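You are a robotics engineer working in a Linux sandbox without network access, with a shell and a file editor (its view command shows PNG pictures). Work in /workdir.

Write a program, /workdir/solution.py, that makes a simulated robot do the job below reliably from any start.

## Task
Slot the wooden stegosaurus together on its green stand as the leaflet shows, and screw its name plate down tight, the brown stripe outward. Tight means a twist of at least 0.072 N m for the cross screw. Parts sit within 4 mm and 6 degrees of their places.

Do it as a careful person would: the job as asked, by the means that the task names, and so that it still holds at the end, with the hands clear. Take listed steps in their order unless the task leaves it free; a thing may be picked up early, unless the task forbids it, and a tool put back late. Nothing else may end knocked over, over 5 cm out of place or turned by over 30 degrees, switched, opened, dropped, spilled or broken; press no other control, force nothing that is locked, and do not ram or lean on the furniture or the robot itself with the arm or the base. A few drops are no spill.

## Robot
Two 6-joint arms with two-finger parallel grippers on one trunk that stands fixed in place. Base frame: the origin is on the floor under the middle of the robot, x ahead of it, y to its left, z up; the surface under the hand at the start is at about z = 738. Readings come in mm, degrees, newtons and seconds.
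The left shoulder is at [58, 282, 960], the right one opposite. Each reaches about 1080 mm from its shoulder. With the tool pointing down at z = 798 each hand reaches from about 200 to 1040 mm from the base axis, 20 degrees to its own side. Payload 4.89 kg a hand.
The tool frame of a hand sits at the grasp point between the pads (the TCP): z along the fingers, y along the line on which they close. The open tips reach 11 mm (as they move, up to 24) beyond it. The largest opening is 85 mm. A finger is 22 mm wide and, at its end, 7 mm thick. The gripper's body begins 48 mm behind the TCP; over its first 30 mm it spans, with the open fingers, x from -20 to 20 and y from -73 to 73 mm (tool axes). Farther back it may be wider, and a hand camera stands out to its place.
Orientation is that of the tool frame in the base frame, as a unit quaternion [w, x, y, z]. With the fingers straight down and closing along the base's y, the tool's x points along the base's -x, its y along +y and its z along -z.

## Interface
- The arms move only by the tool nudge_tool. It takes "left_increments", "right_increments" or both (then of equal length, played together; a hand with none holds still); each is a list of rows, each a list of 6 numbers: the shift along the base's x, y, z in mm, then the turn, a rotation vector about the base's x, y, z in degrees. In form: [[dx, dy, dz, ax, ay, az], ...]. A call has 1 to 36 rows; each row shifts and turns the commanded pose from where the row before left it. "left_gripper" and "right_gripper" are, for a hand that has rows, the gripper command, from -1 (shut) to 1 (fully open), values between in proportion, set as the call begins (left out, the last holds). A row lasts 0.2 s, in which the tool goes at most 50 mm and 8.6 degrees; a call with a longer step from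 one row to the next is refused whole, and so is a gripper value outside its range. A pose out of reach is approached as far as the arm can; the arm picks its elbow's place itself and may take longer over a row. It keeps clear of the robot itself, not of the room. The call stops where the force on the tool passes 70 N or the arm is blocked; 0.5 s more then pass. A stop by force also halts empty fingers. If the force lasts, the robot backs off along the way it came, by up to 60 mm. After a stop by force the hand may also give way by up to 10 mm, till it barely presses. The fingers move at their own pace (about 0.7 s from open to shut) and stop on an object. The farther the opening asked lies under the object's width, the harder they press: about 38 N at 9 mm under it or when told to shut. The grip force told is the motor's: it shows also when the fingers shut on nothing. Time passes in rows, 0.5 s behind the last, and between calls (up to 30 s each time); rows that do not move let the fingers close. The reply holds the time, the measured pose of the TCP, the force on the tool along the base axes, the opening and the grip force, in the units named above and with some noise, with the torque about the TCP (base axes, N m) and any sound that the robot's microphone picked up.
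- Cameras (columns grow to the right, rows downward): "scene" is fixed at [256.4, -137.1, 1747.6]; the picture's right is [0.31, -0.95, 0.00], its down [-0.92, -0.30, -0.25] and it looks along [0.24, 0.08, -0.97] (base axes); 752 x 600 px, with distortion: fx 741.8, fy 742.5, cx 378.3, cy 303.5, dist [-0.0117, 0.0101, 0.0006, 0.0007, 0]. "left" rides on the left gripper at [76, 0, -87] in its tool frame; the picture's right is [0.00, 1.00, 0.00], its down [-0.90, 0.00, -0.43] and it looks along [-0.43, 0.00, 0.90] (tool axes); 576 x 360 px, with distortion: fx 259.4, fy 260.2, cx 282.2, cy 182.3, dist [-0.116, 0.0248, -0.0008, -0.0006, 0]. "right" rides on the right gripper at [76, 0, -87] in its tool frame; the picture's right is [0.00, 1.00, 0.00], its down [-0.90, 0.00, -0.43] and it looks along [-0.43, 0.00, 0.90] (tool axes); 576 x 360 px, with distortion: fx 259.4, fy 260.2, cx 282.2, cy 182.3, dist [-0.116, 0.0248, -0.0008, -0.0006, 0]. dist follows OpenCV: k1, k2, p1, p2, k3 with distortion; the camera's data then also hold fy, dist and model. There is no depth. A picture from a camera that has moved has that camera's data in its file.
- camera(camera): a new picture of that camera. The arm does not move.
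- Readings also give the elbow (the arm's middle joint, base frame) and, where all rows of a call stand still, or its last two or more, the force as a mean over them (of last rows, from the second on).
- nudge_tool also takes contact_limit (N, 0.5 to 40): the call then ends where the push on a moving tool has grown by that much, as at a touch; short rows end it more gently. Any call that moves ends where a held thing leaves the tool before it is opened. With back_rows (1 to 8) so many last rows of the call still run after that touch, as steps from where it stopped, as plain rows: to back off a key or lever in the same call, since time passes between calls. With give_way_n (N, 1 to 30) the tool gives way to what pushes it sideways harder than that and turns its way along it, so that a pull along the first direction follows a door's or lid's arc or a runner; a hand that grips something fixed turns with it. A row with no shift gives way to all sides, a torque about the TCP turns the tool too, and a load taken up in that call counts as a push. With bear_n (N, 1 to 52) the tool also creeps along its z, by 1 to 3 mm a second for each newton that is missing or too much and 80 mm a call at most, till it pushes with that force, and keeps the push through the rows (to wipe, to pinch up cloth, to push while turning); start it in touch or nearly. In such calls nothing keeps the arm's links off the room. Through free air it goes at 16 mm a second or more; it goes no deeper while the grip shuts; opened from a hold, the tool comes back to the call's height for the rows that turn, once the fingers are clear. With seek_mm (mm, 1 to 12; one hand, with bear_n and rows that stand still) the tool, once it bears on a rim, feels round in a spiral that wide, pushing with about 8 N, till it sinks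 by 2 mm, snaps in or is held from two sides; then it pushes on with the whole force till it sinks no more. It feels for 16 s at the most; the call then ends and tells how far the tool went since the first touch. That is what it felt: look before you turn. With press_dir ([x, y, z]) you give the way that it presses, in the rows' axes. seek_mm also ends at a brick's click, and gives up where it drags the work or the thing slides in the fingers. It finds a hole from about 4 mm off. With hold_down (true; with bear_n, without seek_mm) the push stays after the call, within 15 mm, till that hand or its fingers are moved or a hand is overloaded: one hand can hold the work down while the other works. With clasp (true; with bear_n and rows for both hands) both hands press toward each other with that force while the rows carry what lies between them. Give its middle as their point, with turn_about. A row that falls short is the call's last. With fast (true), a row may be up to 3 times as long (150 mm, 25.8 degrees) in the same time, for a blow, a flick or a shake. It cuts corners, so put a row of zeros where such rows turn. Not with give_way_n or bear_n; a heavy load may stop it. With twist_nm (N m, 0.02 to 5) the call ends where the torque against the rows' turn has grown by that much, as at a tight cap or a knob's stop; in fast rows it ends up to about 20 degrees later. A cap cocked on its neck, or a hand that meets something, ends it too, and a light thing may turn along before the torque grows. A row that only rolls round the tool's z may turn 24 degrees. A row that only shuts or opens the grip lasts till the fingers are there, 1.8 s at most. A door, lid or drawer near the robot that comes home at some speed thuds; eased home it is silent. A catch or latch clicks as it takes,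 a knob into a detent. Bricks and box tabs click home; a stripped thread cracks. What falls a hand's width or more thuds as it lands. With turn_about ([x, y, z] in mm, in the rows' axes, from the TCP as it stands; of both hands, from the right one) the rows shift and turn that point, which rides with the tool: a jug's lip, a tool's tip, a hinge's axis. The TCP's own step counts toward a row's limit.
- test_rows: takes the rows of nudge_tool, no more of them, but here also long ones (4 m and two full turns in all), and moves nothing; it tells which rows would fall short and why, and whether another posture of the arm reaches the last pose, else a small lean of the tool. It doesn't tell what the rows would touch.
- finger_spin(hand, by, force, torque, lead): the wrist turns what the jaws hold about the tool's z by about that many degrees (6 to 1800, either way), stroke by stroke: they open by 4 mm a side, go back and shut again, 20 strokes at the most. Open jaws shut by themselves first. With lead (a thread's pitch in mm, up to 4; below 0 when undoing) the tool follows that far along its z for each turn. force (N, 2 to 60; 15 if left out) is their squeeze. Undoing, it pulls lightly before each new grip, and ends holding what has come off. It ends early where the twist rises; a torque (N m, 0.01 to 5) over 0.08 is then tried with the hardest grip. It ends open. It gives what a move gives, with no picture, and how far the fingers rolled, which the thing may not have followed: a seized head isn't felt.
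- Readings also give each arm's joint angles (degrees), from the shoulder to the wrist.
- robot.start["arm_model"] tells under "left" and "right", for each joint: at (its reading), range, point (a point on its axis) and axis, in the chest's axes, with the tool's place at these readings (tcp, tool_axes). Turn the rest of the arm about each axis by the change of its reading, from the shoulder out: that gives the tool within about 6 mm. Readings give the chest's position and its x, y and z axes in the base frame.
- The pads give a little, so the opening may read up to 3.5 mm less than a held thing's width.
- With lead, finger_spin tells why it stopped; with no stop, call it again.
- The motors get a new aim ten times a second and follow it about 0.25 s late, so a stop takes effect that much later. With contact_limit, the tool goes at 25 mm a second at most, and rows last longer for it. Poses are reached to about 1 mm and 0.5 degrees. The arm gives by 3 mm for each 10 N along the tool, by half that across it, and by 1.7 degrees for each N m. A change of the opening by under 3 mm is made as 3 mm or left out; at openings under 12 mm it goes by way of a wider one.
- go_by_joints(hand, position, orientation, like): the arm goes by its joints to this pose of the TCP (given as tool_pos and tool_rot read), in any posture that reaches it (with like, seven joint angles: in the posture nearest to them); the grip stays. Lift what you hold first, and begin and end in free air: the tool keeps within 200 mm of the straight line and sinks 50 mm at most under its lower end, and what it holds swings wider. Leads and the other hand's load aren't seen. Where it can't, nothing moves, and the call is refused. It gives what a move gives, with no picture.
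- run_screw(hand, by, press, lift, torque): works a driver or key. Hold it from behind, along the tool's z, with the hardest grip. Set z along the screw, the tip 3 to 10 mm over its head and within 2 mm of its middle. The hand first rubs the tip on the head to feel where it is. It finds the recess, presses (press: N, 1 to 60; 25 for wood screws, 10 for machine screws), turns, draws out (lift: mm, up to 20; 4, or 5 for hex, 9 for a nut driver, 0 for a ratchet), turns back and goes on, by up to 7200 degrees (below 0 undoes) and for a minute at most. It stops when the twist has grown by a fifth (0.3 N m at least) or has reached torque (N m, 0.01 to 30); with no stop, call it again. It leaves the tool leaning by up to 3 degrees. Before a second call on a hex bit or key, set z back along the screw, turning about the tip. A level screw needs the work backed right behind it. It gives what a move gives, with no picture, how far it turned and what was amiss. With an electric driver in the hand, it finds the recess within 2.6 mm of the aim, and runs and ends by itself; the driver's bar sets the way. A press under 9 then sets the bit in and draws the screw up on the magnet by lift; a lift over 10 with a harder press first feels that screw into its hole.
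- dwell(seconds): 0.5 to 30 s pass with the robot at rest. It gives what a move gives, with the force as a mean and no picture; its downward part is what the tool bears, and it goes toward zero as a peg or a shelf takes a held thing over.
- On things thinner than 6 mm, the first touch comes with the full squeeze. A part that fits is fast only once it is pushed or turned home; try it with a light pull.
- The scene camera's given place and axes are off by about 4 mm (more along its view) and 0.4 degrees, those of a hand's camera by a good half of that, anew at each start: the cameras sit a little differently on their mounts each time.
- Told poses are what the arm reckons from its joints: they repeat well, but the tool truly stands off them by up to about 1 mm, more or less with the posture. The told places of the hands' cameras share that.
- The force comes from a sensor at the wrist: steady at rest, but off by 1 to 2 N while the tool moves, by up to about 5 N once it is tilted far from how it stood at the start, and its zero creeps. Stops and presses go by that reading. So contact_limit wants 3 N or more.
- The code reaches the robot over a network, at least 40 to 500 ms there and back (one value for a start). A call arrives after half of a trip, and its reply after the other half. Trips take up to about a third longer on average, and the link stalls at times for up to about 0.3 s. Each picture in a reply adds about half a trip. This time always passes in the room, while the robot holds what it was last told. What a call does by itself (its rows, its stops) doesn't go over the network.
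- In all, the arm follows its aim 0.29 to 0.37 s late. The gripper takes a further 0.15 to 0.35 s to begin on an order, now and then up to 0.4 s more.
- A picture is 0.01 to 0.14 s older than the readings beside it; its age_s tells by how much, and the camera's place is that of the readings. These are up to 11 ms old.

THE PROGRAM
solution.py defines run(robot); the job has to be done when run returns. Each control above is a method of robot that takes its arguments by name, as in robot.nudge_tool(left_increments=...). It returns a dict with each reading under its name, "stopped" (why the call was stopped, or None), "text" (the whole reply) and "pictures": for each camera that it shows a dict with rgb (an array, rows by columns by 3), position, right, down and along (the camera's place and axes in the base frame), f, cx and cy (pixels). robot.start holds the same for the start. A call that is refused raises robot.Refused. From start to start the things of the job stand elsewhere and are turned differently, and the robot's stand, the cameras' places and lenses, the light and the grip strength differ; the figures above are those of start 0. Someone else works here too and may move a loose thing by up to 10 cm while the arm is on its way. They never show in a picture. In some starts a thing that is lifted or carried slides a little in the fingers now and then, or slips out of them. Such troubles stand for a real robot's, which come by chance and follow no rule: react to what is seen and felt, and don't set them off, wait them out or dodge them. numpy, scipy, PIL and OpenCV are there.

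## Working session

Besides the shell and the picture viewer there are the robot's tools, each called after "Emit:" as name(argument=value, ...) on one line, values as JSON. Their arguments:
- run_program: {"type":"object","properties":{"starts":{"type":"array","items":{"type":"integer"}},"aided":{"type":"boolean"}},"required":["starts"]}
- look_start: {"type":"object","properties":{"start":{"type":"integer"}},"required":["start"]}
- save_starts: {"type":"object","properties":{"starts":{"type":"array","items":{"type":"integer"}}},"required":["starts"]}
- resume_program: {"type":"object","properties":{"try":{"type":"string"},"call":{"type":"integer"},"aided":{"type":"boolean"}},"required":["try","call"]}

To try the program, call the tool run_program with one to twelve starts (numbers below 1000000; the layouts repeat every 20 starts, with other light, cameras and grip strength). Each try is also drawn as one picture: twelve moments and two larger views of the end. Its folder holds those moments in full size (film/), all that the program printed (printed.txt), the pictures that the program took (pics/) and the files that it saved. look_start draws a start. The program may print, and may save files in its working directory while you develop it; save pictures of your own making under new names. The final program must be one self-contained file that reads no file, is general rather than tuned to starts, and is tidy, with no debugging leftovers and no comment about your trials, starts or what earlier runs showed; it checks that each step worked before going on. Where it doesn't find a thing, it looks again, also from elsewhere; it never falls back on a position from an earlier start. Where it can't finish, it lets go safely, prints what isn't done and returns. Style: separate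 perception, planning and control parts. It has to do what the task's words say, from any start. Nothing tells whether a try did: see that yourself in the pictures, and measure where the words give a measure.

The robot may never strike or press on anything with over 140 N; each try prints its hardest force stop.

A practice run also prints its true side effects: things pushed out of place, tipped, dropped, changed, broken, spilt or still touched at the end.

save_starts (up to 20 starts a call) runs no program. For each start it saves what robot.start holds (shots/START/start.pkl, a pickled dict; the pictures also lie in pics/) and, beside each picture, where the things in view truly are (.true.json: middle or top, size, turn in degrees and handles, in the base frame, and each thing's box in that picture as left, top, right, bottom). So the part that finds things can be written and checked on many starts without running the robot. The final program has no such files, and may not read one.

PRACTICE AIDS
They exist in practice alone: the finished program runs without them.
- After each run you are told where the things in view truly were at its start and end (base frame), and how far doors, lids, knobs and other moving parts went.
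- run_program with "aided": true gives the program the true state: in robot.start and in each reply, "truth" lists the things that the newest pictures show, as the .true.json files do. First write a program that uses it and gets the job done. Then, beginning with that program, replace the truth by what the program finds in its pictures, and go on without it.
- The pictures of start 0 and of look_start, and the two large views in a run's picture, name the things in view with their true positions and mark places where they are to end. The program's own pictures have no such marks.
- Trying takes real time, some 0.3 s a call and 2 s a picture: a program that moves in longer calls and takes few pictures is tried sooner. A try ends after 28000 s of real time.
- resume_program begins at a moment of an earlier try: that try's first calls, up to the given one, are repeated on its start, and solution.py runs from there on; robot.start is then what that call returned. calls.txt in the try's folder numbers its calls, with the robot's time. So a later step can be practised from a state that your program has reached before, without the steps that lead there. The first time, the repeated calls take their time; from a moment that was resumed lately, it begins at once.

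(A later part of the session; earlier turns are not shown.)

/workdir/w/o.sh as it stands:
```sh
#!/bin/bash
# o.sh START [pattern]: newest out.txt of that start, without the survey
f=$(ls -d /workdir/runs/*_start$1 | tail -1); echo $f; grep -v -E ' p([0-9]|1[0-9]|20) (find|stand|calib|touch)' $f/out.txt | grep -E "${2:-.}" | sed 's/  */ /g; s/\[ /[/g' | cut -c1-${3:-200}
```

Emit:
run_program(starts=[6], aided=true)

```text
start 6: the program ran to its end; ended at 493 s after 277 calls; force stops 0; side effects: none; picture: runs/018_start6/film.png
truly, at the start (base frame, mm): dinosaur stand middle [439.0, -73.0, 749.0], turned -86.0 degrees; short leg frame middle [509.0, -323.0, 787.0], turned 6.0 degrees; tall leg frame middle [550.0, 232.0, 795.0], turned 12.0 degrees; red rib middle [460.0, 212.0, 784.0], turned 12.0 degrees; orange rib middle [463.0, -327.0, 794.0], turned 6.0 degrees; yellow rib middle [505.0, 222.0, 789.0], turned 12.0 degrees; blue rib middle [416.0, 202.0, 777.0], turned 12.0 degrees; tail spike piece middle [418.0, -332.0, 769.0], turned 6.0 degrees; dinosaur backbone middle [560.0, -40.0, 793.0], turned -90.0 degrees; dinosaur head middle [408.0, 76.0, 752.0], turned -47.0 degrees; name plate middle [308.0, -10.0, 763.0], turned -92.0 degrees; cross screw middle [467.0, -234.0, 744.0], turned 23.0 degrees; cross screw middle [537.0, -257.0, 744.0], turned 137.0 degrees; backbone rest middle [560.0, -26.0, 771.0], turned -90.0 degrees; slotted stand middle [483.0, 217.0, 748.0], turned -78.0 degrees; stegosaurus leaflet middle [737.0, -47.0, 873.0], turned -90.0 degrees
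truly, at the end (base frame, mm): dinosaur stand middle [421.0, -70.0, 749.0], turned -86.0 degrees; short leg frame middle [437.0, -28.0, 790.0], turned 94.0 degrees; tall leg frame middle [550.0, 232.0, 795.0], turned 12.0 degrees; red rib middle [460.0, 212.0, 784.0], turned 12.0 degrees; orange rib middle [463.0, -327.0, 794.0], turned 6.0 degrees; yellow rib middle [505.0, 222.0, 789.0], turned 12.0 degrees; blue rib middle [416.0, 202.0, 777.0], turned 12.0 degrees; tail spike piece middle [418.0, -332.0, 769.0], turned 6.0 degrees; dinosaur backbone middle [560.0, -40.0, 793.0], turned -90.0 degrees; dinosaur head middle [408.0, 76.0, 752.0], turned -47.0 degrees; name plate middle [308.0, -10.0, 763.0], turned -92.0 degrees; cross screw middle [467.0, -234.0, 744.0], turned 23.0 degrees; cross screw middle [537.0, -257.0, 744.0], turned 137.0 degrees; slotted stand middle [483.0, 217.0, 748.0], turned -78.0 degrees; backbone rest middle [560.0, -26.0, 771.0], turned -90.0 degrees; fittings stand middle [304.0, -106.0, 759.0], turned -92.0 degrees
```

```bash
cd /workdir/w; ./o.sh 6 | grep -v sighted; ./o.sh 6 sighted | head -4
```

```text
/workdir/runs/018_start6
 103.3 c56 p20 plan short legs right [0.00 0.00 86.42 | 180.00 0.00 90.00] 0.00
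 126.6 c59 p21 hover short legs 0.78 [509.51 -322.68 744.36 | -0.01 -0.21 5.91] [-0.04 0.47 -0.03 | -0.01 -0.21 0.20]
 126.6 c59 p21 TRUTH leg frame [509 -323 787] y6 t0 rel[254. 52. 30.]
 135.8 c63 p21 grasp short legs 4.90 5.00 [0. 0.3 0.2]
 148.0 c69 p23 base [0.31 0.05 -0.60 | 0.01 0.12 -0.02] [0.78 0.74]
 154.1 c75 p25 base [0.15 -0.12 0.31 | 0.05 0.07 0.08] [0.78 0.74]
 154.1 c75 p25 TRUTH aur stand [439 -73 749] y-86 t0; leg frame [451 -8 805] y94 t0 rel[-64. 17. 48.]
 160.6 c81 p27 after last: stand [-0.26 0.06 0.22 | 0.01 0.02 -0.06] hold [0.16 -0.11 0.31 | -0.11 -0.11 0.06]
 175.4 c88 p27 TRIAL corner [0. 0. -0.] [10.5 10.01] [0.52 0.55 10.01 | 0.10 0.13 0.16] [0. 0. 0.3] [-0.02 -0.02 -0.02]
 180.5 c94 p29 after last: stand [-0.37 -1.65 0.33 | 0.06 0.01 0.64] hold [-0.15 0.18 0.42 | 0.13 0.02 0.23]
 196.8 c100 p29 TRIAL spiral [0. -0. -0.] [10.19 9.98] [0.68 0.24 9.98 | -0.29 0.07 -0.36] [0.3 -0.3 0.2] [0.03 -0.03 -0.01]
 202.6 c106 p31 after last: stand [-0.39 -0.92 -0.34 | -0.01 -0.01 0.24] hold [-0.07 -0.05 -0.33 | -0.08 0.12 -0.09]
 217.6 c113 p31 TRIAL corner [0.46 -0.13 0.04] [10.53 10.02] [0.50 0.81 10.02 | -0.05 -0.19 0.11] [-0.1 0.1 -0.2] [0.01 0. -0.02]
 222.8 c119 p33 after last: stand [-1.18 -1.83 0.25 | -0.05 -0.02 0.69] hold [0.51 -0.07 0.28 | -0.02 -0.26 -0.24]
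 238.8 c125 p33 TRIAL spiral [-0.66 0.35 0.03] [9.99 9.79] [1.51 0.62 9.79 | -0.00 -0.25 -0.37] [-0.3 -0.4 0.4] [0.05 -0.05 -0.01]
 244.7 c131 p35 after last: stand [0.38 -1.60 -0.21 | -0.00 0.01 0.43] hold [0.02 -0.32 -0.20 | -0.15 0.01 0.06]
 260.1 c138 p35 TRIAL corner [-0.24 0.4 -0.16] [10.25 9.69] [-0.22 1.09 9.69 | 0.08 -0.13 0.06] [0.2 0.4 0.3] [-0.03 -0.01 -0.01]
 266.1 c144 p37 after last: stand [-0.22 -1.98 -0.03 | -0.00 -0.00 0.69] hold [-0.25 -0.07 0.27 | -0.15 0.06 0.27]
 282.5 c150 p37 TRIAL spiral [-0.07 -0.51 -0.08] [10.3 9.79] [1.37 -0.74 9.79 | 0.06 0.15 -0.36] [0.8 -0.8 -0.1] [0. -0.01 0. ]
 288.3 c156 p39 after last: stand [-0.48 0.17 0.13 | -0.05 -0.03 -0.33] hold [-0.26 0.92 0.21 | 0.80 0.22 0.05]
 303.1 c163 p39 TRIAL corner [-0.42 -0.33 0.2 ] [10.88 10.11] [-0.05 0.31 10.01 | 0.19 -0.31 0.37] [-0.1 0.3 0.1] [-0.03 -0.05 0. ]
 309.3 c169 p41 after last: stand [-0.14 -1.54 -0.30 | 0.02 0.01 0.48] hold [0.33 0.15 -0.12 | -0.19 -0.23 -0.04]
 326.4 c175 p41 TRIAL spiral [-0.31 -0.02 0.38] [10.17 6.46] [0.59 -0.27 3.06 | -0.17 0.06 0.42] [0. -0.3 -1.4] [-0.03 0.03 0. ]
 332.7 c181 p43 after last: stand [1.66 -1.57 2.08 | -0.00 0.01 -1.06] hold [0.34 0.67 0.65 | 0.52 -0.30 -0.04]
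 348.1 c188 p43 TRIAL corner [0.65 0.31 0.03] [8.32 1.94] [-0.29 0.76 2.24 | 0.39 0.58 0.18] [-0.1 -0.1 -1.7] [-0.03 0.04 -0.02]
 354.0 c194 p45 after last: stand [3.18 -0.50 1.89 | 0.02 0.09 -1.13] hold [0.06 0.62 -0.98 | -0.20 -0.21 0.20]
 364.2 c199 p45 TRIAL spiral [-0.31 -0.48 0.38] [5.38] [-1.44 -0.94 1.18 | 0.08 0.34 0.48] [-0.5 -0.2 -1.8] [0.02 0. -0.06]
 369.9 c205 p47 after last: stand [-3.13 -0.38 0.56 | 0.04 0.11 -0.22] hold [0.31 -1.07 -0.85 | -0.30 -0.16 -0.16]
 385.2 c212 p47 TRIAL corner [0.02 -0.54 0.1 ] [8.55 0.04] [-0.34 0.28 -1.06 | 0.50 0.14 0.19] [0.2 0.5 -2. ] [-0.06 0.05 0. ]
 391.0 c218 p49 after last: stand [-0.72 -1.85 1.35 | 0.03 0.04 -0.71] hold [-0.17 1.37 0.98 | 0.27 0.28 -0.18]
 401.0 c223 p49 TRIAL spiral [0.39 0.16 0.33] [6.98] [-0.13 -0.75 4.98 | -0.15 0.05 0.62] [-0.1 -0.2 -0.3] [0.01 0.01 0. ]
 406.5 c229 p51 after last: stand [-0.05 1.08 -5.76 | -0.05 -0.10 0.40] hold [-0.38 -1.73 0.35 | -0.22 0.23 0.07]
 421.5 c236 p51 TRIAL corner [-0.64 0.04 -0.03] [10.85 10.22] [-0.48 -0.27 10.22 | 0.04 0.16 0.29] [0. 0.1 -0.3] [0.05 -0.02 -0.01]
 426.9 c242 p53 after last: stand [0.01 -1.00 -0.11 | -0.00 -0.06 0.36] hold [-0.16 -0.00 -0.18 | 0.22 0.12 0.10]
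 444.2 c248 p53 TRIAL spiral [-0.61 0.2 0.28] [10.42 8.21] [1.12 0.47 3.91 | 0.00 -0.23 0.03] [0.4 0.5 -1.2] [-0.05 -0.02 0.02]
 449.9 c254 p55 after last: stand [-2.12 -1.77 3.11 | 0.04 0.14 -0.26] hold [0.58 0.86 0.62 | -0.04 -0.37 -0.20]
 464.9 c261 p55 TRIAL corner [0.13 -0.34 0.27] [8.91 2.85] [-1.28 -0.93 3.05 | 0.04 0.46 0.09] [-0.5 0.6 -1.7] [-0.07 -0.05 0. ]
 471.3 c267 p57 after last: stand [-2.52 -1.27 -0.18 | 0.02 0.09 -0.31] hold [-0.16 0.05 -0.16 | 0.03 0.08 0.07]
 488.9 c273 p57 TRIAL spiral [0.01 0.02 0.2 ] [8.54 7.53] [0.94 -0.39 7.93 | -0.18 -0.05 0.13] [0.1 -0.1 -0.3] [0.02 0.02 -0.01]
 492.4 c277 p59 seated short legs 0.06 [0.74 -0.52 7.94 | -0.24 -0.09 0.18]
 492.4 c277 p59 TRUTH aur stand [421 -70 749] y-86 t0; leg frame [437 -28 790] y94 t36 rel[-41. 19. 33.]
 492.4 c277 p59 cpu 32.27
/workdir/runs/018_start6
 148.0 c69 p23 sighted short legs [0.42 0.04 0.02 | 0.12 -0.08 -0.09] [0.76] [0.86 0.69 0.74 0.71]
 154.1 c75 p25 sighted short legs [-0.32 -0.02 -0.03 | 0.02 0.00 -0.20] [0.75] [0.88 0.69 0.74 0.71]
 160.6 c81 p27 sighted short legs [0.02 0.03 -0.31 | -0.11 -0.11 -0.06] [0.73] [0.85 0.65 0.78 0.67]
```

```bash
cd /workdir/w && wc -l src/*.py && ls
```

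```text
   14 src/00_head.py
   86 src/10_geom.py
  360 src/20_shapes.py
  274 src/30_vision.py
  363 src/35_search.py
   65 src/45_chain.py
  189 src/46_room.py
  189 src/47_plan.py
  132 src/50_control.py
  149 src/55_lookout.py
  126 src/60_job.py
 1947 total
a.png
all.txt
b.png
base.py
build.sh
c14.pkl
c6.pkl
dev.py
exp_base.py
lib.py
m14.pkl
mk.sh
o.sh
opt.py
sc0.png
sc1.png
sc2.png
sc3.png
sc4.png
screws.pkl
src
t1.py
t10.py
t11.py
t12.py
t13.py
t14.py
t15.py
t16.py
t17.py
t18.py
t2.py
t3.py
t4.py
t5.out
t5.py
t6.py
t7.py
t8.py
t9.py
tr.py
u.py
v.py
x_build.py
x_ins.py
x_probe.py
x_screws.py
x_survey.py
```

```bash
cd /workdir/w && cat src/00_head.py src/10_geom.py src/20_shapes.py
```

```text
"""Builds the wooden stegosaurus on its stand and screws its name plate down.

Parts of this file, in order: geometry, shapes, perception, planning, control, the job.
Lengths are in mm, angles in degrees and poses are 4 x 4 matrices in the base frame.
"""
import contextlib
import functools
import itertools

import cv2
import numpy as np
from scipy.spatial.distance import cdist
from scipy.spatial.transform import Rotation


# ======================================================================================
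# Geometry
# ======================================================================================

UP = np.array([0.0, 0.0, 1.0])


def shift(x=0.0, y=0.0, z=0.0):
    pose = np.eye(4)
    pose[:3, 3] = x, y, z
    return pose


def turn(x=0.0, y=0.0, z=0.0):
    """The turn by a rotation vector."""
    pose = np.eye(4)
    pose[:3, :3] = cv2.Rodrigues(np.radians(np.array([x, y, z], float)))[0]
    return pose


def inverse(pose):
    result = np.eye(4)
    result[:3, :3] = pose[:3, :3].T
    result[:3, 3] = -pose[:3, :3].T @ pose[:3, 3]
    return result


def apply(pose, points):
    return np.asarray(points, float) @ pose[:3, :3].T + pose[:3, 3]


def norm(vectors):
    return np.linalg.norm(vectors, axis=-1)


def unit(vectors):
    vectors = np.asarray(vectors, float)
    return vectors / np.maximum(norm(vectors), 1e-9)[..., None]


def frame(origin, z, y):
    """The pose at origin with this z axis and a y axis as near to y as may be."""
    pose = shift(*origin)
    z = unit(z)
    x = unit(np.cross(y, z))
    pose[:3, :3] = np.c_[x, np.cross(z, x), z]
    return pose


def heading(degrees):
    return np.array([np.cos(np.radians(degrees)), np.sin(np.radians(degrees)), 0.0])


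def bearing(vector):
    return float(np.degrees(np.arctan2(vector[1], vector[0])))


def angle_between(a, b):
    return float(np.degrees(np.arccos(np.clip(unit(a) @ unit(b), -1, 1))))


def rotation_between(start, end):
    """The rotation vector, in base axes, that turns one pose into the other."""
    return Rotation.from_matrix(end[:3, :3] @ start[:3, :3].T).as_rotvec(degrees=True)


def gap(a, b):
    """The distance and the angle between two poses."""
    return float(norm(a[:3, 3] - b[:3, 3])), float(norm(rotation_between(a, b)))


def blend(start, end, share):
    pose = turn(*rotation_between(start, end) * share) @ start
    pose[:3, 3] = start[:3, 3] + share * (end[:3, 3] - start[:3, 3])
    return pose


def raised(pose, height):
    return shift(z=height) @ pose


def pointing_down(position, yaw=0.0, pitch=0.0):
    """A tool pose; yaw is the way its camera faces, and pitch leans the fingers that way."""
    return shift(*position) @ turn(z=yaw) @ turn(y=180 - pitch)


# ======================================================================================
# Shapes: what the kit's parts, their holders and the hands look like
# ======================================================================================

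# In a white-balanced picture: least and most hue, least and most saturation, least brightness.
COLOURS = {
    "green": (86, 114, 0.25, 1.0, 30),
    "teal": (148, 186, 0.25, 1.0, 20),
    "blue": (200, 237, 0.25, 1.0, 20),
    "purple": (248, 302, 0.25, 1.0, 20),
    "red": (-7, 14, 0.50, 1.0, 30),
    "orange": (20, 32, 0.67, 1.0, 40),
    "yellow": (38, 56, 0.62, 1.0, 40),
    "ply": (30.5, 52, 0.30, 0.56, 40),
    "beech": (23.5, 31.5, 0.36, 0.60, 35),
    "cap": (15.5, 24.5, 0.48, 1.0, 50),
    "cream": (13, 55, 0.06, 0.22, 140),
    "white": (-40, 340, -1.0, 0.10, 175),
}
USUAL_TABLE = 738.0
BOARD = 5.0
NOTCH_WIDTH, NOTCH_DEPTH = 5.5, 12.0
ACROSS = frame([0, 0, 0], [1, 0, 0], UP)
ALONG = frame([0, 0, 0], [0, -1, 0], UP)


def rectangle(length, width, x=0.0, y=0.0, radius=0.0):
    corners = []
    for quarter, (sx, sy) in enumerate(((1, 1), (-1, 1), (-1, -1), (1, -1))):
        middle = np.array([x + sx * (length / 2 - radius), y + sy * (width / 2 - radius)])
        for angle in np.linspace(0, 90, 5 if radius else 1):
            corners.append(middle + radius * heading(90 * quarter + angle)[:2])
    return np.array(corners)


def circle(diameter, x=0.0, y=0.0, sides=16):
    return np.array([heading(360 * i / sides)[:2] * diameter / 2 + (x, y) for i in range(sides)])


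def mirrored(half):
    return np.array(list(half) + [(-x, y) for x, y in half[::-1] if x], float)


def counterclockwise(outline):
    outline = np.asarray(outline, float)
    return outline if cv2.contourArea(outline.astype(np.float32), True) > 0 else outline[::-1]


class Block:
    """A box, or what an outline with holes cuts out of it along its z axis."""

    CELL = 0.25

    def __init__(self, pose, low, high, outlines=None):
        self.pose, self.low, self.high = pose, np.array(low, float), np.array(high, float)
        self.middle, self.radius = apply(pose, (self.low + self.high) / 2), norm(self.high - self.low) / 2
        self.mask = None
        if outlines is not None:
            columns, rows = np.ceil((self.high - self.low)[:2] / self.CELL).astype(int) + 1
            mask = np.zeros((rows, columns), np.uint8)
            cv2.fillPoly(mask, [np.int32(np.round((o - self.low[:2]) / self.CELL)) for o in outlines], 1)
            self.mask = cv2.erode(mask, np.ones((3, 3), np.uint8), borderValue=0) > 0

    def moved(self, pose):
        return Block(pose @ self.pose, self.low, self.high)

    def covers(self, local):
        cells = np.round((local[..., :2] - self.low[:2]) / self.CELL).astype(int)
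        cells = np.clip(cells, 0, np.array(self.mask.shape[::-1]) - 1)
        return self.mask[cells[..., 1], cells[..., 0]]

    def hides(self, points, eye, margin=-0.2):
        """Which of the points it hides from the eye, when it is larger by the margin."""
        back = inverse(self.pose)
        starts = apply(back, points)
        rays = apply(back, eye) - starts
        rays[np.abs(rays) < 1e-9] = 1e-9
        a, b = (self.low - margin - starts) / rays, (self.high + margin - starts) / rays
        enter, leave = np.maximum(np.minimum(a, b).max(1), 0), np.minimum(np.maximum(a, b).min(1), 1)
        hit = enter < leave
        if self.mask is not None and hit.any():
            shares = enter[hit, None] + (leave - enter)[hit, None] * np.linspace(0.05, 1, 16)
            hit[hit] = self.covers(starts[hit, None] + shares[..., None] * rays[hit, None]).any(1)
        return hit

    def distance(self, points):
        local = apply(inverse(self.pose), points)
        beyond = np.maximum(self.low - local, local - self.high)
        return norm(np.maximum(beyond, 0)) + np.minimum(beyond.max(1), 0)

    def skin(self, spacing):
        """Points all over its surface."""
        ticks = [np.linspace(a, b, int(np.ceil((b - a) / spacing)) + 1) for a, b in zip(self.low, self.high)]
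        points = np.stack(np.meshgrid(*ticks), -1).reshape(-1, 3)
        points = points[((points == self.low) | (points == self.high)).any(1)]
        return apply(self.pose, points if self.mask is None else points[self.covers(points)])


class Shape:
    """A rigid thing: blocks that fill it, and samples along its edges to match with pictures."""

    def __init__(self, colour=None, spacing=2.5):
        self.colour, self.spacing = colour, spacing
        self.blocks, self._samples = [], []

    def edge(self, pose, start, end, left, right, sharp=True, tinted=True):
        """An edge between two faces with these normals; one that isn't sharp shows only in outline."""
        start, end = np.asarray(start, float), np.asarray(end, float)
        count = max(1, round(float(norm(end - start)) / self.spacing))
        axes = np.array([unit(end - start), left, right]) @ pose[:3, :3].T
        for i in range(count):
            point = apply(pose, start + (end - start) * (i + 0.5) / count)
            self._samples.append(np.r_[point, axes.ravel(), sharp, tinted])

    def prism(self, outline, bottom, top, pose=np.eye(4), holes=()):
        loops = [counterclockwise(outline)] + [counterclockwise(hole)[::-1] for hole in holes]
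        self.blocks.append(Block(pose, [*loops[0].min(0), bottom], [*loops[0].max(0), top], loops))
        for loop in loops:
            ahead = np.roll(loop, -1, 0)
            normals = unit(np.c_[(ahead - loop)[:, ::-1] * (1, -1), np.zeros(len(loop))])
            for a, b, normal, before in zip(loop, ahead, normals, np.roll(normals, 1, 0)):
                self.edge(pose, [*a, top], [*b, top], UP, normal)
                self.edge(pose, [*a, bottom], [*b, bottom], -UP, normal)
                if np.cross(before, normal)[2] > 0:
                    self.edge(pose, [*a, bottom], [*a, top], before, normal, before @ normal < 0.7)
        return self

    def turned(self, section, profile, tinted=lambda z: True):
        """A smooth body round the z axis: its section, scaled by each (z, scale) of the profile."""
        rings = np.array([np.c_[section * scale, np.full(len(section), z)] for z, scale in profile])
        ahead = np.roll(rings, -1, 1)
        sides = unit(np.cross(ahead[:-1] - rings[:-1], rings[1:] - rings[:-1]))
        faces = np.concatenate([np.broadcast_to(-UP, sides[:1].shape), sides, np.broadcast_to(UP, sides[:1].shape)])
        for i, j in np.ndindex(rings.shape[:2]):
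            z = profile[i][0]
            sharp = faces[i, j] @ faces[i + 1, j] < 0.5 or tinted(z - 0.1) != tinted(z + 0.1)
            self.edge(np.eye(4), rings[i, j], ahead[i, j], faces[i, j], faces[i + 1, j], sharp, tinted(z))
            if i < len(sides):
                self.edge(np.eye(4), rings[i, j], rings[i + 1, j], sides[i, j - 1], sides[i, j], False, tinted(z + 0.1))
        for (bottom, a), (top, b) in zip(profile, profile[1:]):
            if top > bottom + 0.5:
                inner = section * min(a, b)
                self.blocks.append(Block(np.eye(4), [*inner.min(0), bottom], [*inner.max(0), top], [inner]))
        return self

    def mark(self, outline, z, pose=np.eye(4)):
        """An outline that is drawn on a face, or the rim of a blind hole in it."""
        for a, b in zip(outline, np.roll(outline, -1, 0)):
            self.edge(pose, [*a, z], [*b, z], UP, UP)
        return self

    def done(self):
        samples = np.array(self._samples)
        self.points, self.tangents, self.left, self.right = np.split(samples[:, :12], 4, axis=1)
        self.sharp, self.tinted = samples[:, 12] > 0, samples[:, 13] > 0
        self.box = Block(np.eye(4), self.points.min(0), self.points.max(0))
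        self.middle = (self.box.low + self.box.high) / 2
        self.radius = float(norm(self.points - self.middle).max())
        self.faces = np.vstack([block.skin(max(2.0, self.radius / 12)) for block in self.blocks])
        cloud = np.vstack([self.points, self.faces])
        self.cloud = cloud[np.unique(np.round(cloud / 4), axis=0, return_index=True)[1]]
        return self


class Body:
    """A shape at a pose, and the body that it sits in, if any."""

    def __init__(self, name, shape, pose):
        self.name, self.shape, self.pose, self.base = name, shape, pose, None

    @property
    def middle(self):
        return apply(self.pose, self.shape.middle)

    @property
    def cloud(self):
        return apply(self.pose, self.shape.cloud)


def notch(mouth, depth):
    """One side of a notch, from its mouth to its end."""
    half = NOTCH_WIDTH / 2
    return [(half + 1, mouth), (half, mouth + np.sign(depth) * 1.5), (half, mouth + depth)]


def flat_part(colour, half_outline):
    return Shape(colour).prism(mirrored(half_outline), -BOARD / 2, BOARD / 2, ACROSS).done()


def leg_shape(height):
    return flat_part("ply", [(0, height - 28), (8, height - 32), (13, 30), (13, 0), (27, 0), (27, 16), (24, 30),
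                             (27, height - 24), (22, height - 7), (12, height), *notch(height, -NOTCH_DEPTH)])


def rib_shape(colour, half, arch, height):
    waist = arch + 23
    return flat_part(colour, [(3, height), (15, waist + 0.4 * (height - waist)), (9, waist), (0.58 * half, arch + 17),
                              (half - 3, arch + 3), (half, 0.55 * arch), (half, 0), (half - 9, 0),
                              (half - 12, 0.7 * arch), (7, arch), *notch(arch, NOTCH_DEPTH)])


BACK_LINE = {-121: 22.5, -110: 26, -90: 42, -64: 59, -32: 72.7, 0: 79, 32: 79.6, 64: 72.5, 96: 59.5, 128: 45.4, 162: 31}
BELLY_LINE = {-135: 0, -110: 2.5, -90: 8, -64: 15.6, -32: 27.5, 0: 33.5, 32: 34.5, 64: 32.4, 96: 25, 128: 17, 162: 22}
NECK_X, NECK_TOP, SOCKET_X, SOCKET_DEPTH = -128.0, 41.0, 11.5, 12.0


def backbone_shape():
    def notched(line, places, depth):
        outline = []
        for x, z in line.items():
            if x not in places:
                outline.append((x, z))
                continue
            for side in (-1, 1):
                rim = np.interp(x + side * 3.5, list(line), list(line.values()))
                wall = notch(rim, z + depth - rim)[::-side]
                outline += [(x + side * offset, height) for offset, height in wall]
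        return outline

    neck = [(NECK_X - 7, NECK_TOP - 1), (NECK_X - 6, NECK_TOP), (NECK_X + 6, NECK_TOP), (NECK_X + 7, NECK_TOP - 1)]
    back = notched(BACK_LINE, (-32, 0, 32, 96, 128), -NOTCH_DEPTH)
    belly = notched(BELLY_LINE, (-64, 64), NOTCH_DEPTH)
    return Shape("ply", 3.0).prism(neck + back + belly[::-1], -BOARD / 2, BOARD / 2, ALONG).done()


def head_shape():
    side = [(23, 2), (21, 0), (-21, 0), (-23, 3), (-23, 10), (-21, 12.5), (-4, 20), (8, 23), (20, 22), (23, 19)]
    shape = Shape("teal", 2.0).prism(side, -11, 11, ALONG)
    return shape.mark(circle(9, 6, 14), 11, ALONG).mark(circle(9, -6, 14), 11, turn(z=180) @ ALONG).done()


STAND_LENGTH, STAND_WIDTH, STAND_HEIGHT = 200.0, 122.0, 16.0
SLOT_X, SLOT_Y, SLOT_DEPTH = 64.0, 17.0, 10.0
HOLE_X, HOLE_Y, PLATE_HEIGHT, STRIPE_Y = 38.0, -43.0, 4.0, 7.5


def stand_shape():
    holes = [rectangle(5.5, 54.5, side * SLOT_X, SLOT_Y) for side in (-1, 1)]
    holes += [circle(5.5, side * HOLE_X, HOLE_Y) for side in (-1, 1)]
    return Shape("green", 4.0).prism(rectangle(STAND_LENGTH, STAND_WIDTH, radius=13), -STAND_HEIGHT, 0, holes=holes).done()


def plate_shape():
    shape = Shape("cream").prism(rectangle(96, 22), 0, PLATE_HEIGHT, holes=[circle(6, x) for x in (-HOLE_X, HOLE_X)])
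    return shape.mark(rectangle(92, 4, 0, -STRIPE_Y), PLATE_HEIGHT).done()


SCREW_LENGTH, SHANK_LENGTH, SCREW_HEAD = 16.0, 12.0, 9.0
DRIVER_LENGTH = 96.0


def screw_shape():
    profile = [(0, 3.6), (0.7, 4.8), (SHANK_LENGTH, 4.8), (SHANK_LENGTH, SCREW_HEAD), (15, SCREW_HEAD), (SCREW_LENGTH, 7)]
    return Shape(None, 1.0).turned(circle(1), profile).done()


def with_blade(shape):
    return shape.turned(circle(1, sides=12), [(0, 1), (4, 5), (43, 5)], lambda z: False).done()


def driver_shape():
    section = circle(2, sides=24)
    section = section / (np.abs(section) ** 2.55).sum(1, keepdims=True) ** (1 / 2.55) * (0.487, 0.513)
    handle = [(43.2, 22.6), (46.2, 27.1), (56, 25.2), (62, 29.7), (70, 32.1), (80, 33.2), (87.5, 33.4), (92.3, 29), (95, 17),
              (DRIVER_LENGTH, 8)]
    return with_blade(Shape("cap", 2.0).turned(section, handle, lambda z: z < 56 or z > 87.5))


RACK_PITCH, RACK_FLOOR, REST_FLOOR, PLATE_X, PLATE_SHELF = 46.0, 4.0, 12.0, -96.6, 20.0
DRIVER_X, DRIVER_FLOOR, DRIVER_RIM = 111.0, 3.0, 35.2
SPARE_HOLES = (8.3, 48.3)
RACKS = {"long rack": ("yellow rib", "red rib", "blue rib", "tall legs"), "short rack": ("orange rib", "tail spikes", "short legs")}
RACKED = {part: rack for rack, parts in RACKS.items() for part in parts}
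HOLDERS = {**RACKED, "backbone": "backbone rest", "name plate": "fittings stand", "screwdriver": "fittings stand"}


def rack_shape(slots):
    return Shape("beech", 5.0).prism(rectangle(RACK_PITCH * slots - 16, 74, radius=5), 0, 14).done()


def rest_shape():
    shape = Shape("beech", 5.0).prism(rectangle(170, 50), 0, 6)
    return shape.prism(rectangle(12, 22, -SLOT_X), 6, 44).prism(rectangle(12, 22, SLOT_X), 6, 61).done()


def fittings_shape():
    shape = Shape("beech", 4.0).prism(rectangle(89, 46, -91.5), 0, 4).prism(rectangle(130, 46, 18.3, radius=4), 0, 12)
    for x, y in itertools.product((-121.6, -71.6), (-15.7, 15.7)):
        shape.prism(rectangle(8, 8, x, y), 4, 21)
    for x in SPARE_HOLES:
        shape.mark(circle(5, x), 12)
    return shape.prism(rectangle(50, 50, DRIVER_X, radius=4), 0, DRIVER_RIM).mark(circle(7, DRIVER_X), DRIVER_RIM).done()


def leaflet_shape():
    return Shape("white", 12.0).prism(rectangle(420, 327, 0, 163.5), -2, 0, turn(x=54)).done()


SHAPES = {
    "stand": stand_shape(),
    "name plate": plate_shape(),
    "screw": screw_shape(),
    "screwdriver": driver_shape(),
    "short legs": leg_shape(84.0),
    "tall legs": leg_shape(100.8),
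    "backbone": backbone_shape(),
    "red rib": rib_shape("red", 26, 30, 78),
    "orange rib": rib_shape("orange", 29, 40, 98),
    "yellow rib": rib_shape("yellow", 29, 35, 89),
    "blue rib": rib_shape("blue", 22, 18, 64),
    "tail spikes": flat_part("purple", [(0, 24), (6, 24.5), (22.5, 48), (27, 46), (15, 17), (14, 0), *notch(0, NOTCH_DEPTH)]),
    "head": head_shape(),
    **{name: rack_shape(len(parts)) for name, parts in RACKS.items()},
    "backbone rest": rest_shape(),
    "fittings stand": fittings_shape(),
    "leaflet": leaflet_shape(),
}


def shape_of(name):
    return SHAPES[name.rstrip(" 0123456789")]


FULL_OPENING, FINGER_WIDTH = 85.0, 22.0


def finger_reach(opening):
    """How far the finger tips stand beyond the TCP: they swing forward as they close."""
    return float(np.sqrt(57.5 ** 2 - (opening / 2 - 5.6) ** 2) - 33.0)


def bar(start, end, width, depth):
    """A block from one point to another, that wide along x and that deep across."""
    start, end = np.asarray(start, float), np.asarray(end, float)
    pose = frame(start, end - start, np.cross(end - start, [1, 1e-3, 0]))
    return Block(pose, [-width / 2, -depth / 2, -depth / 2], [width / 2, depth / 2, norm(end - start) + depth / 2])


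@functools.cache
def hand_blocks(opening):
    """The gripper in its tool frame: the two pads first, the camera last."""
    tip, inner = finger_reach(opening), opening / 2
    knuckle, heel = (0, inner + 7.6, tip - 44.5), (0, inner + 25.6, tip - 51)
    crank = (0, np.interp(opening, [0, 22, 50, 85], [54, 60, 64, 64]), np.interp(opening, [0, 85], [-62, -87]))
    finger = [Block(np.eye(4), [-11, inner, tip - 37.5], [11, inner + 7, tip]),
              Block(np.eye(4), [-8, inner + 7, tip - 42], [8, inner + 13, tip - 6]),
              bar(knuckle, heel, 28, 13), bar(knuckle, (0, 13.2, -77.5), 39, 13), bar(heel, crank, 28, 14)]
    blocks = [block.moved(side) for block in finger for side in (np.eye(4), turn(z=180))]
    return blocks + [Block(np.eye(4), [-19, -38, -102], [19, 38, -48]),
                     Block(np.eye(4), [-10, -crank[1], -92], [10, crank[1], crank[2]]),
                     Block(np.eye(4), [-39, -39, -300], [39, 39, -100]),
                     Block(np.eye(4), [-59, -20, -122], [-25, 20, -78]),
                     Block(np.eye(4), [39, -15, -126], [99, 15, -82])]


@functools.cache
def hand_skin(opening):
    """Points all over the gripper but for its pads."""
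    return np.vstack([block.skin(14) for block in hand_blocks(opening)[2:]])
```

```bash
cd /workdir/w && cat src/30_vision.py
```

```text
# ======================================================================================
# Perception: pictures, and fitting shapes to them
# ======================================================================================

def camera_pose(data):
    return frame(data["position"], data["along"], data["down"])


def ramp(values, zero, one):
    return np.clip((values - zero) / (one - zero), 0, 1)


def sample(image, pixels):
    """The image's values at an array (rows, columns, 2) of pixel positions."""
    pixels = np.ascontiguousarray(pixels, np.float32)
    parts = [cv2.remap(image, pixels[i:i + 30000], None, cv2.INTER_LINEAR, borderMode=cv2.BORDER_REPLICATE)
             for i in range(0, len(pixels), 30000)]
    return np.concatenate(parts)


class Camera:
    """A lens at a pose, and the robot's own blocks that stand in its view, each with a margin."""

    def __init__(self, data, pose, screens=()):
        self.pose, self.screens = pose, list(screens)
        self.focal = np.array([data["f"], data.get("fy", data["f"])], float)
        self.centre = np.array([data["cx"], data["cy"]], float)
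        self.lens = np.array(data.get("dist", np.zeros(5)), float)
        self.size = np.array(np.shape(data["rgb"])[1::-1])

    @property
    def eye(self):
        return self.pose[:3, 3]

    def project(self, points):
        local = (points - self.eye) @ self.pose[:3, :3]
        depth = np.maximum(local[..., 2], 1.0)
        x, y = np.clip(local[..., 0] / depth, -4, 4), np.clip(local[..., 1] / depth, -4, 4)
        k1, k2, p1, p2, k3 = self.lens
        r = x * x + y * y
        gain = 1 + r * (k1 + r * (k2 + r * k3))
        bent = [x * gain + 2 * p1 * x * y + p2 * (r + 2 * x * x), y * gain + p1 * (r + 2 * y * y) + 2 * p2 * x * y]
        return np.stack(bent, -1) * self.focal + self.centre

    def on_level(self, pixels, z):
        """Where the rays through these pixels meet the level z."""
        matrix = np.array([[self.focal[0], 0, self.centre[0]], [0, self.focal[1], self.centre[1]], [0, 0, 1]])
        flat = cv2.undistortPoints(np.asarray(pixels, float).reshape(-1, 1, 2), matrix, self.lens)[:, 0]
        rays = np.c_[flat, np.ones(len(flat))] @ self.pose[:3, :3].T
        return self.eye + rays * ((z - self.eye[2]) / np.minimum(rays[:, 2:], -1e-3))

    def shows(self, points, bodies=()):
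        """Which points are in the frame and hidden neither by the robot nor by these bodies."""
        pixels = self.project(points)
        seen = np.all((pixels > 3) & (pixels < self.size - 4), axis=1)
        for block, margin in self.screens:
            seen[seen] = ~block.hides(points[seen], self.eye, margin)
        rays = unit(points - self.eye)
        for body in bodies:
            near = seen & (norm(np.cross(rays, body.middle - self.eye)) < body.shape.radius)
            if near.any():
                back = inverse(body.pose)
                local, eye = apply(back, points[near]), apply(back, self.eye)
                seen[near] = ~np.any([block.hides(local, eye) for block in body.shape.blocks], axis=0)
        return seen


class Picture(Camera):
    """What a camera saw, white-balanced."""

    def __init__(self, data, correction=np.eye(4), screens=()):
        self.told = camera_pose(data)
        super().__init__(data, self.told @ correction, screens)
        self.rgb = self._balanced(np.asarray(data["rgb"], np.float32))
        self._tints = {}

    @staticmethod
    def _balanced(rgb):
        pixels = rgb[::4, ::4].reshape(-1, 3)
        top = pixels.max(1)
        grey = pixels[(top > 50) & (top < 240) & (top - pixels.min(1) < 0.25 * top)]
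        if len(grey) < 100:
            return rgb
        cast = np.median(grey / grey.mean(1, keepdims=True), axis=0)
        return rgb * np.float32(130 / np.median(grey) / cast)

    def blank(self, mask, points):
        """Clears the part of a mask that a convex thing with these points covers."""
        rays = points - self.eye
        pixels = self.project(points[rays @ self.pose[:3, 2] > 0.4 * norm(rays)])
        if len(pixels):
            cv2.fillConvexPoly(mask, cv2.convexHull(np.int32(np.round(pixels))), 0)

    def open_view(self):
        """1 for each pixel that the robot doesn't cover."""
        mask = np.ones(self.size[::-1], np.float32)
        for block, _ in self.screens:
            self.blank(mask, block.skin(15))
        return cv2.erode(mask, np.ones((9, 9), np.uint8), borderValue=0)

    def tint(self, colour):
        """For each pixel, from 0 to 1, how well it has this colour."""
        if colour not in self._tints:
            hue, saturation, value = cv2.split(cv2.cvtColor(cv2.GaussianBlur(self.rgb, (0, 0), 0.7), cv2.COLOR_RGB2HSV))
            first, last, low, high, dim = COLOURS[colour]
            hue = (hue + 30) % 360 - 30
            match = ramp(hue, first - 1.5, first + 1.5) * ramp(hue, last + 1.5, last - 1.5) * ramp(value, 0.8 * dim, 1.2 * dim)
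            match *= ramp(saturation, low - 0.05, low + 0.05) * ramp(saturation, high + 0.1, high)
            self._tints = dict(list(self._tints.items())[-2:] + [(colour, match)])
        return self._tints[colour]


class Trace:
    """A body's edges as a picture should show them, and what that picture has across each of them."""

    STEP = 0.5

    def __init__(self, body, picture, others, reach):
        shape, rotation = body.shape, body.pose[:3, :3]
        self.body, self.picture = body, picture
        sight = unit(apply(inverse(body.pose), picture.eye) - shape.points)
        left, right = (sight * shape.left).sum(1), (sight * shape.right).sum(1)
        outline = (left > 0) != (right > 0)
        keep = outline | (shape.sharp & (np.minimum(left, right) > 0.15))
        keep &= np.abs((sight * shape.tangents).sum(1)) < 0.985
        keep[keep] = picture.shows(apply(body.pose, shape.points[keep]), {body, *others})
        self.points = apply(body.pose, shape.points[keep])
        if not len(self.points):
            return
        self.outline = outline[keep]
        self.pixels = picture.project(self.points)
        along = unit(picture.project(self.points + 0.1 * shape.tangents[keep] @ rotation.T) - self.pixels)
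        outward = picture.project(self.points + 0.1 * (shape.left + shape.right)[keep] @ rotation.T) - self.pixels
        self.normals = along[:, ::-1] * (1, -1)
        self.normals[(self.normals * outward).sum(1) < 0] *= -1
        self.offsets = np.arange(-np.ceil(reach), np.ceil(reach) + 0.1, self.STEP)
        self._read(along, self.outline & shape.tinted[keep])

    def _read(self, along, tinted):
        across, along = self.normals[:, None], along[:, None]
        line = self.pixels[:, None] + self.offsets[:, None] * across
        inner, outer = ([sample(self.picture.rgb, line + side * across + k * along) for k in (-1.2, 0, 1.2)]
                        for side in (-0.75, 0.75))
        level = (sum(inner) + sum(outer)).mean(2) / 6 + 40
        self.contrast = norm(sum(outer) - sum(inner)) / 3 / level
        sideways = norm(inner[2] + outer[2] - inner[0] - outer[0]) / 3.2 / level
        clean = np.maximum(self.contrast - sideways, 0)
        self.merit = clean / (clean + 0.08)
        if self.body.shape.colour:
            tint = self.picture.tint(self.body.shape.colour)
            inside, outside = sample(tint, line - 1.5 * across), sample(tint, line + 1.5 * across)
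            self.merit *= np.where(tinted[:, None], 0.5 + 0.8 * inside - 0.35 * outside, 0.8)

    def pull(self):
        """For each sample, the pixels that it moves along its normal for a mm along each base axis."""
        moved = self.picture.project(self.points[:, None] + 0.1 * np.eye(3)) - self.pixels[:, None]
        return 10 * (moved * self.normals[:, None]).sum(2)

    def nearest(self, spread):
        """For each sample, the offset of the best edge near it and that edge's merit."""
        c, rows = self.contrast, np.arange(len(self.points))
        peaks = (c[:, 1:-1] >= c[:, :-2]) & (c[:, 1:-1] > c[:, 2:])
        merit = self.merit[:, 1:-1] * peaks
        best = np.argmax(merit * np.exp(-0.5 * (self.offsets[1:-1] / spread) ** 2), axis=1)
        before, at, after = c[rows, best], c[rows, best + 1], c[rows, best + 2]
        between = np.clip(0.5 * (after - before) / np.maximum(2 * at - before - after, 1e-6), -0.5, 0.5)
        return self.offsets[best + 1] + self.STEP * between, merit[rows, best]


def traces_of(bodies, pictures, others, reach):
    traces = [Trace(body, picture, others, reach) for body in bodies for picture in pictures]
    return [trace for trace in traces if len(trace.points)]


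class Freedom:
    """Bodies or cameras that a fit may move as one, by about so much along and about each axis.

    The axes are given in the frame of the first mover; with separately, in each mover's own.
    """

    def __init__(self, movers, spread, axes=np.eye(4), separately=False):
        self.movers, self.axes, self.separately = list(movers), axes, separately
        self.free = np.flatnonzero(spread)
        self.spread = np.array(spread, float)[self.free]

    def _frame(self, mover):
        return (mover if self.separately else self.movers[0]).pose @ self.axes

    def slope(self, trace, pull):
        for mover, sign in ((trace.body, 1), (trace.picture, -1)):
            if mover in self.movers:
                pose = self._frame(mover)
                moment = np.radians(np.cross(trace.points - pose[:3, 3], pull))
                return sign * np.c_[pull @ pose[:3, :3], moment @ pose[:3, :3]][:, self.free] * self.spread
        return np.zeros((len(pull), len(self.free)))

    def move(self, amounts):
        twist = np.zeros(6)
        twist[self.free] = amounts * self.spread
        step = shift(*twist[:3]) @ turn(*twist[3:])
        for mover, pose in [(mover, self._frame(mover)) for mover in self.movers]:
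            mover.pose = pose @ step @ inverse(pose) @ mover.pose
            mover.pose = frame(mover.pose[:3, 3], mover.pose[:3, 2], mover.pose[:3, 1])


class Fit:
    """Moves bodies and cameras, within their freedoms, till the bodies' edges lie on those in the pictures."""

    def __init__(self, bodies, pictures, freedoms, others=()):
        self.bodies, self.pictures, self.freedoms = bodies, pictures, freedoms
        self.others = {*bodies, *others}
        self.moved = np.zeros(sum(len(freedom.free) for freedom in freedoms))

    def _linearised(self, reach):
        traces = traces_of(self.bodies, self.pictures, self.others, reach)
        pulls = [trace.pull() for trace in traces]
        rows = [np.hstack([f.slope(trace, pull) for f in self.freedoms]) for trace, pull in zip(traces, pulls)]
        return traces, np.vstack(rows) if rows else None

    def _move(self, step):
        self.moved += step
        for freedom in self.freedoms:
            freedom.move(step[:len(freedom.free)])
            step = step[len(freedom.free):]

    def search(self, tries=500):
        """Tries moves all over the freedoms' range, then ever nearer to the best ones."""
        traces, slope = self._linearised(1)
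        if not traces:
            return self
        reach = float(np.clip(2.5 * np.percentile(norm(slope), 90), 4, 36))
        traces, slope = self._linearised(reach)
        random = np.random.default_rng(0)
        chosen = random.permutation(len(slope))[:500]
        merit, slope = np.vstack([trace.merit for trace in traces])[chosen].astype(np.float32), slope[chosen]
        merit[:, [0, -1]] = 0
        best, width = np.zeros((1, len(self.moved))), 1.0
        for _ in range(9):
            blur = max(0.8, 0.12 * width * reach)
            smooth = cv2.GaussianBlur(merit, (2 * int(3 * blur) + 1, 1), blur)
            moves = best[random.integers(len(best), size=tries)] + width * random.normal(size=(tries, best.shape[1]))
            moves = np.vstack([best, moves])
            columns = np.clip(np.rint(moves @ slope.T / Trace.STEP).astype(int) + merit.shape[1] // 2, 0, merit.shape[1] - 1)
            scores = smooth[np.arange(len(slope)), columns].mean(1) - 0.002 * ((moves + self.moved) ** 2).sum(1)
            best, width = moves[np.argsort(-scores)[:20]], width * 0.6
        self._move(best[0])
        return self

    def refine(self, spreads=(1.5, 1.0, 0.8)):
        """Least squares on the nearest edges, which are looked for within these spreads (pixels) in turn."""
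        for spread in spreads:
            traces, slope = self._linearised(2.5 * spread + 1)
            if not traces:
                break
            offsets, merit = map(np.concatenate, zip(*[trace.nearest(spread) for trace in traces]))
            step = np.zeros_like(self.moved)
            for _ in range(5):
                weights = merit ** 2 / (1 + ((offsets - slope @ step) / (0.5 * spread)) ** 2) ** 2
                normal = (slope.T * weights) @ slope + np.eye(len(step))
                step = np.linalg.solve(normal, (slope.T * weights) @ offsets - self.moved)
            self._move(step)
        return self


def agreement(body, pictures, others=()):
    """From 0 to about 0.8: how well the pictures bear out the edges that they should show of the body."""
    found = [trace.nearest(1.0) for trace in traces_of([body], pictures, others, 3)]
    if not found:
        return 0.0
    offsets, merit = map(np.concatenate, zip(*found))
    return float((merit * np.exp(-0.5 * (offsets / 0.7) ** 2)).sum() / (len(merit) + 8))
```

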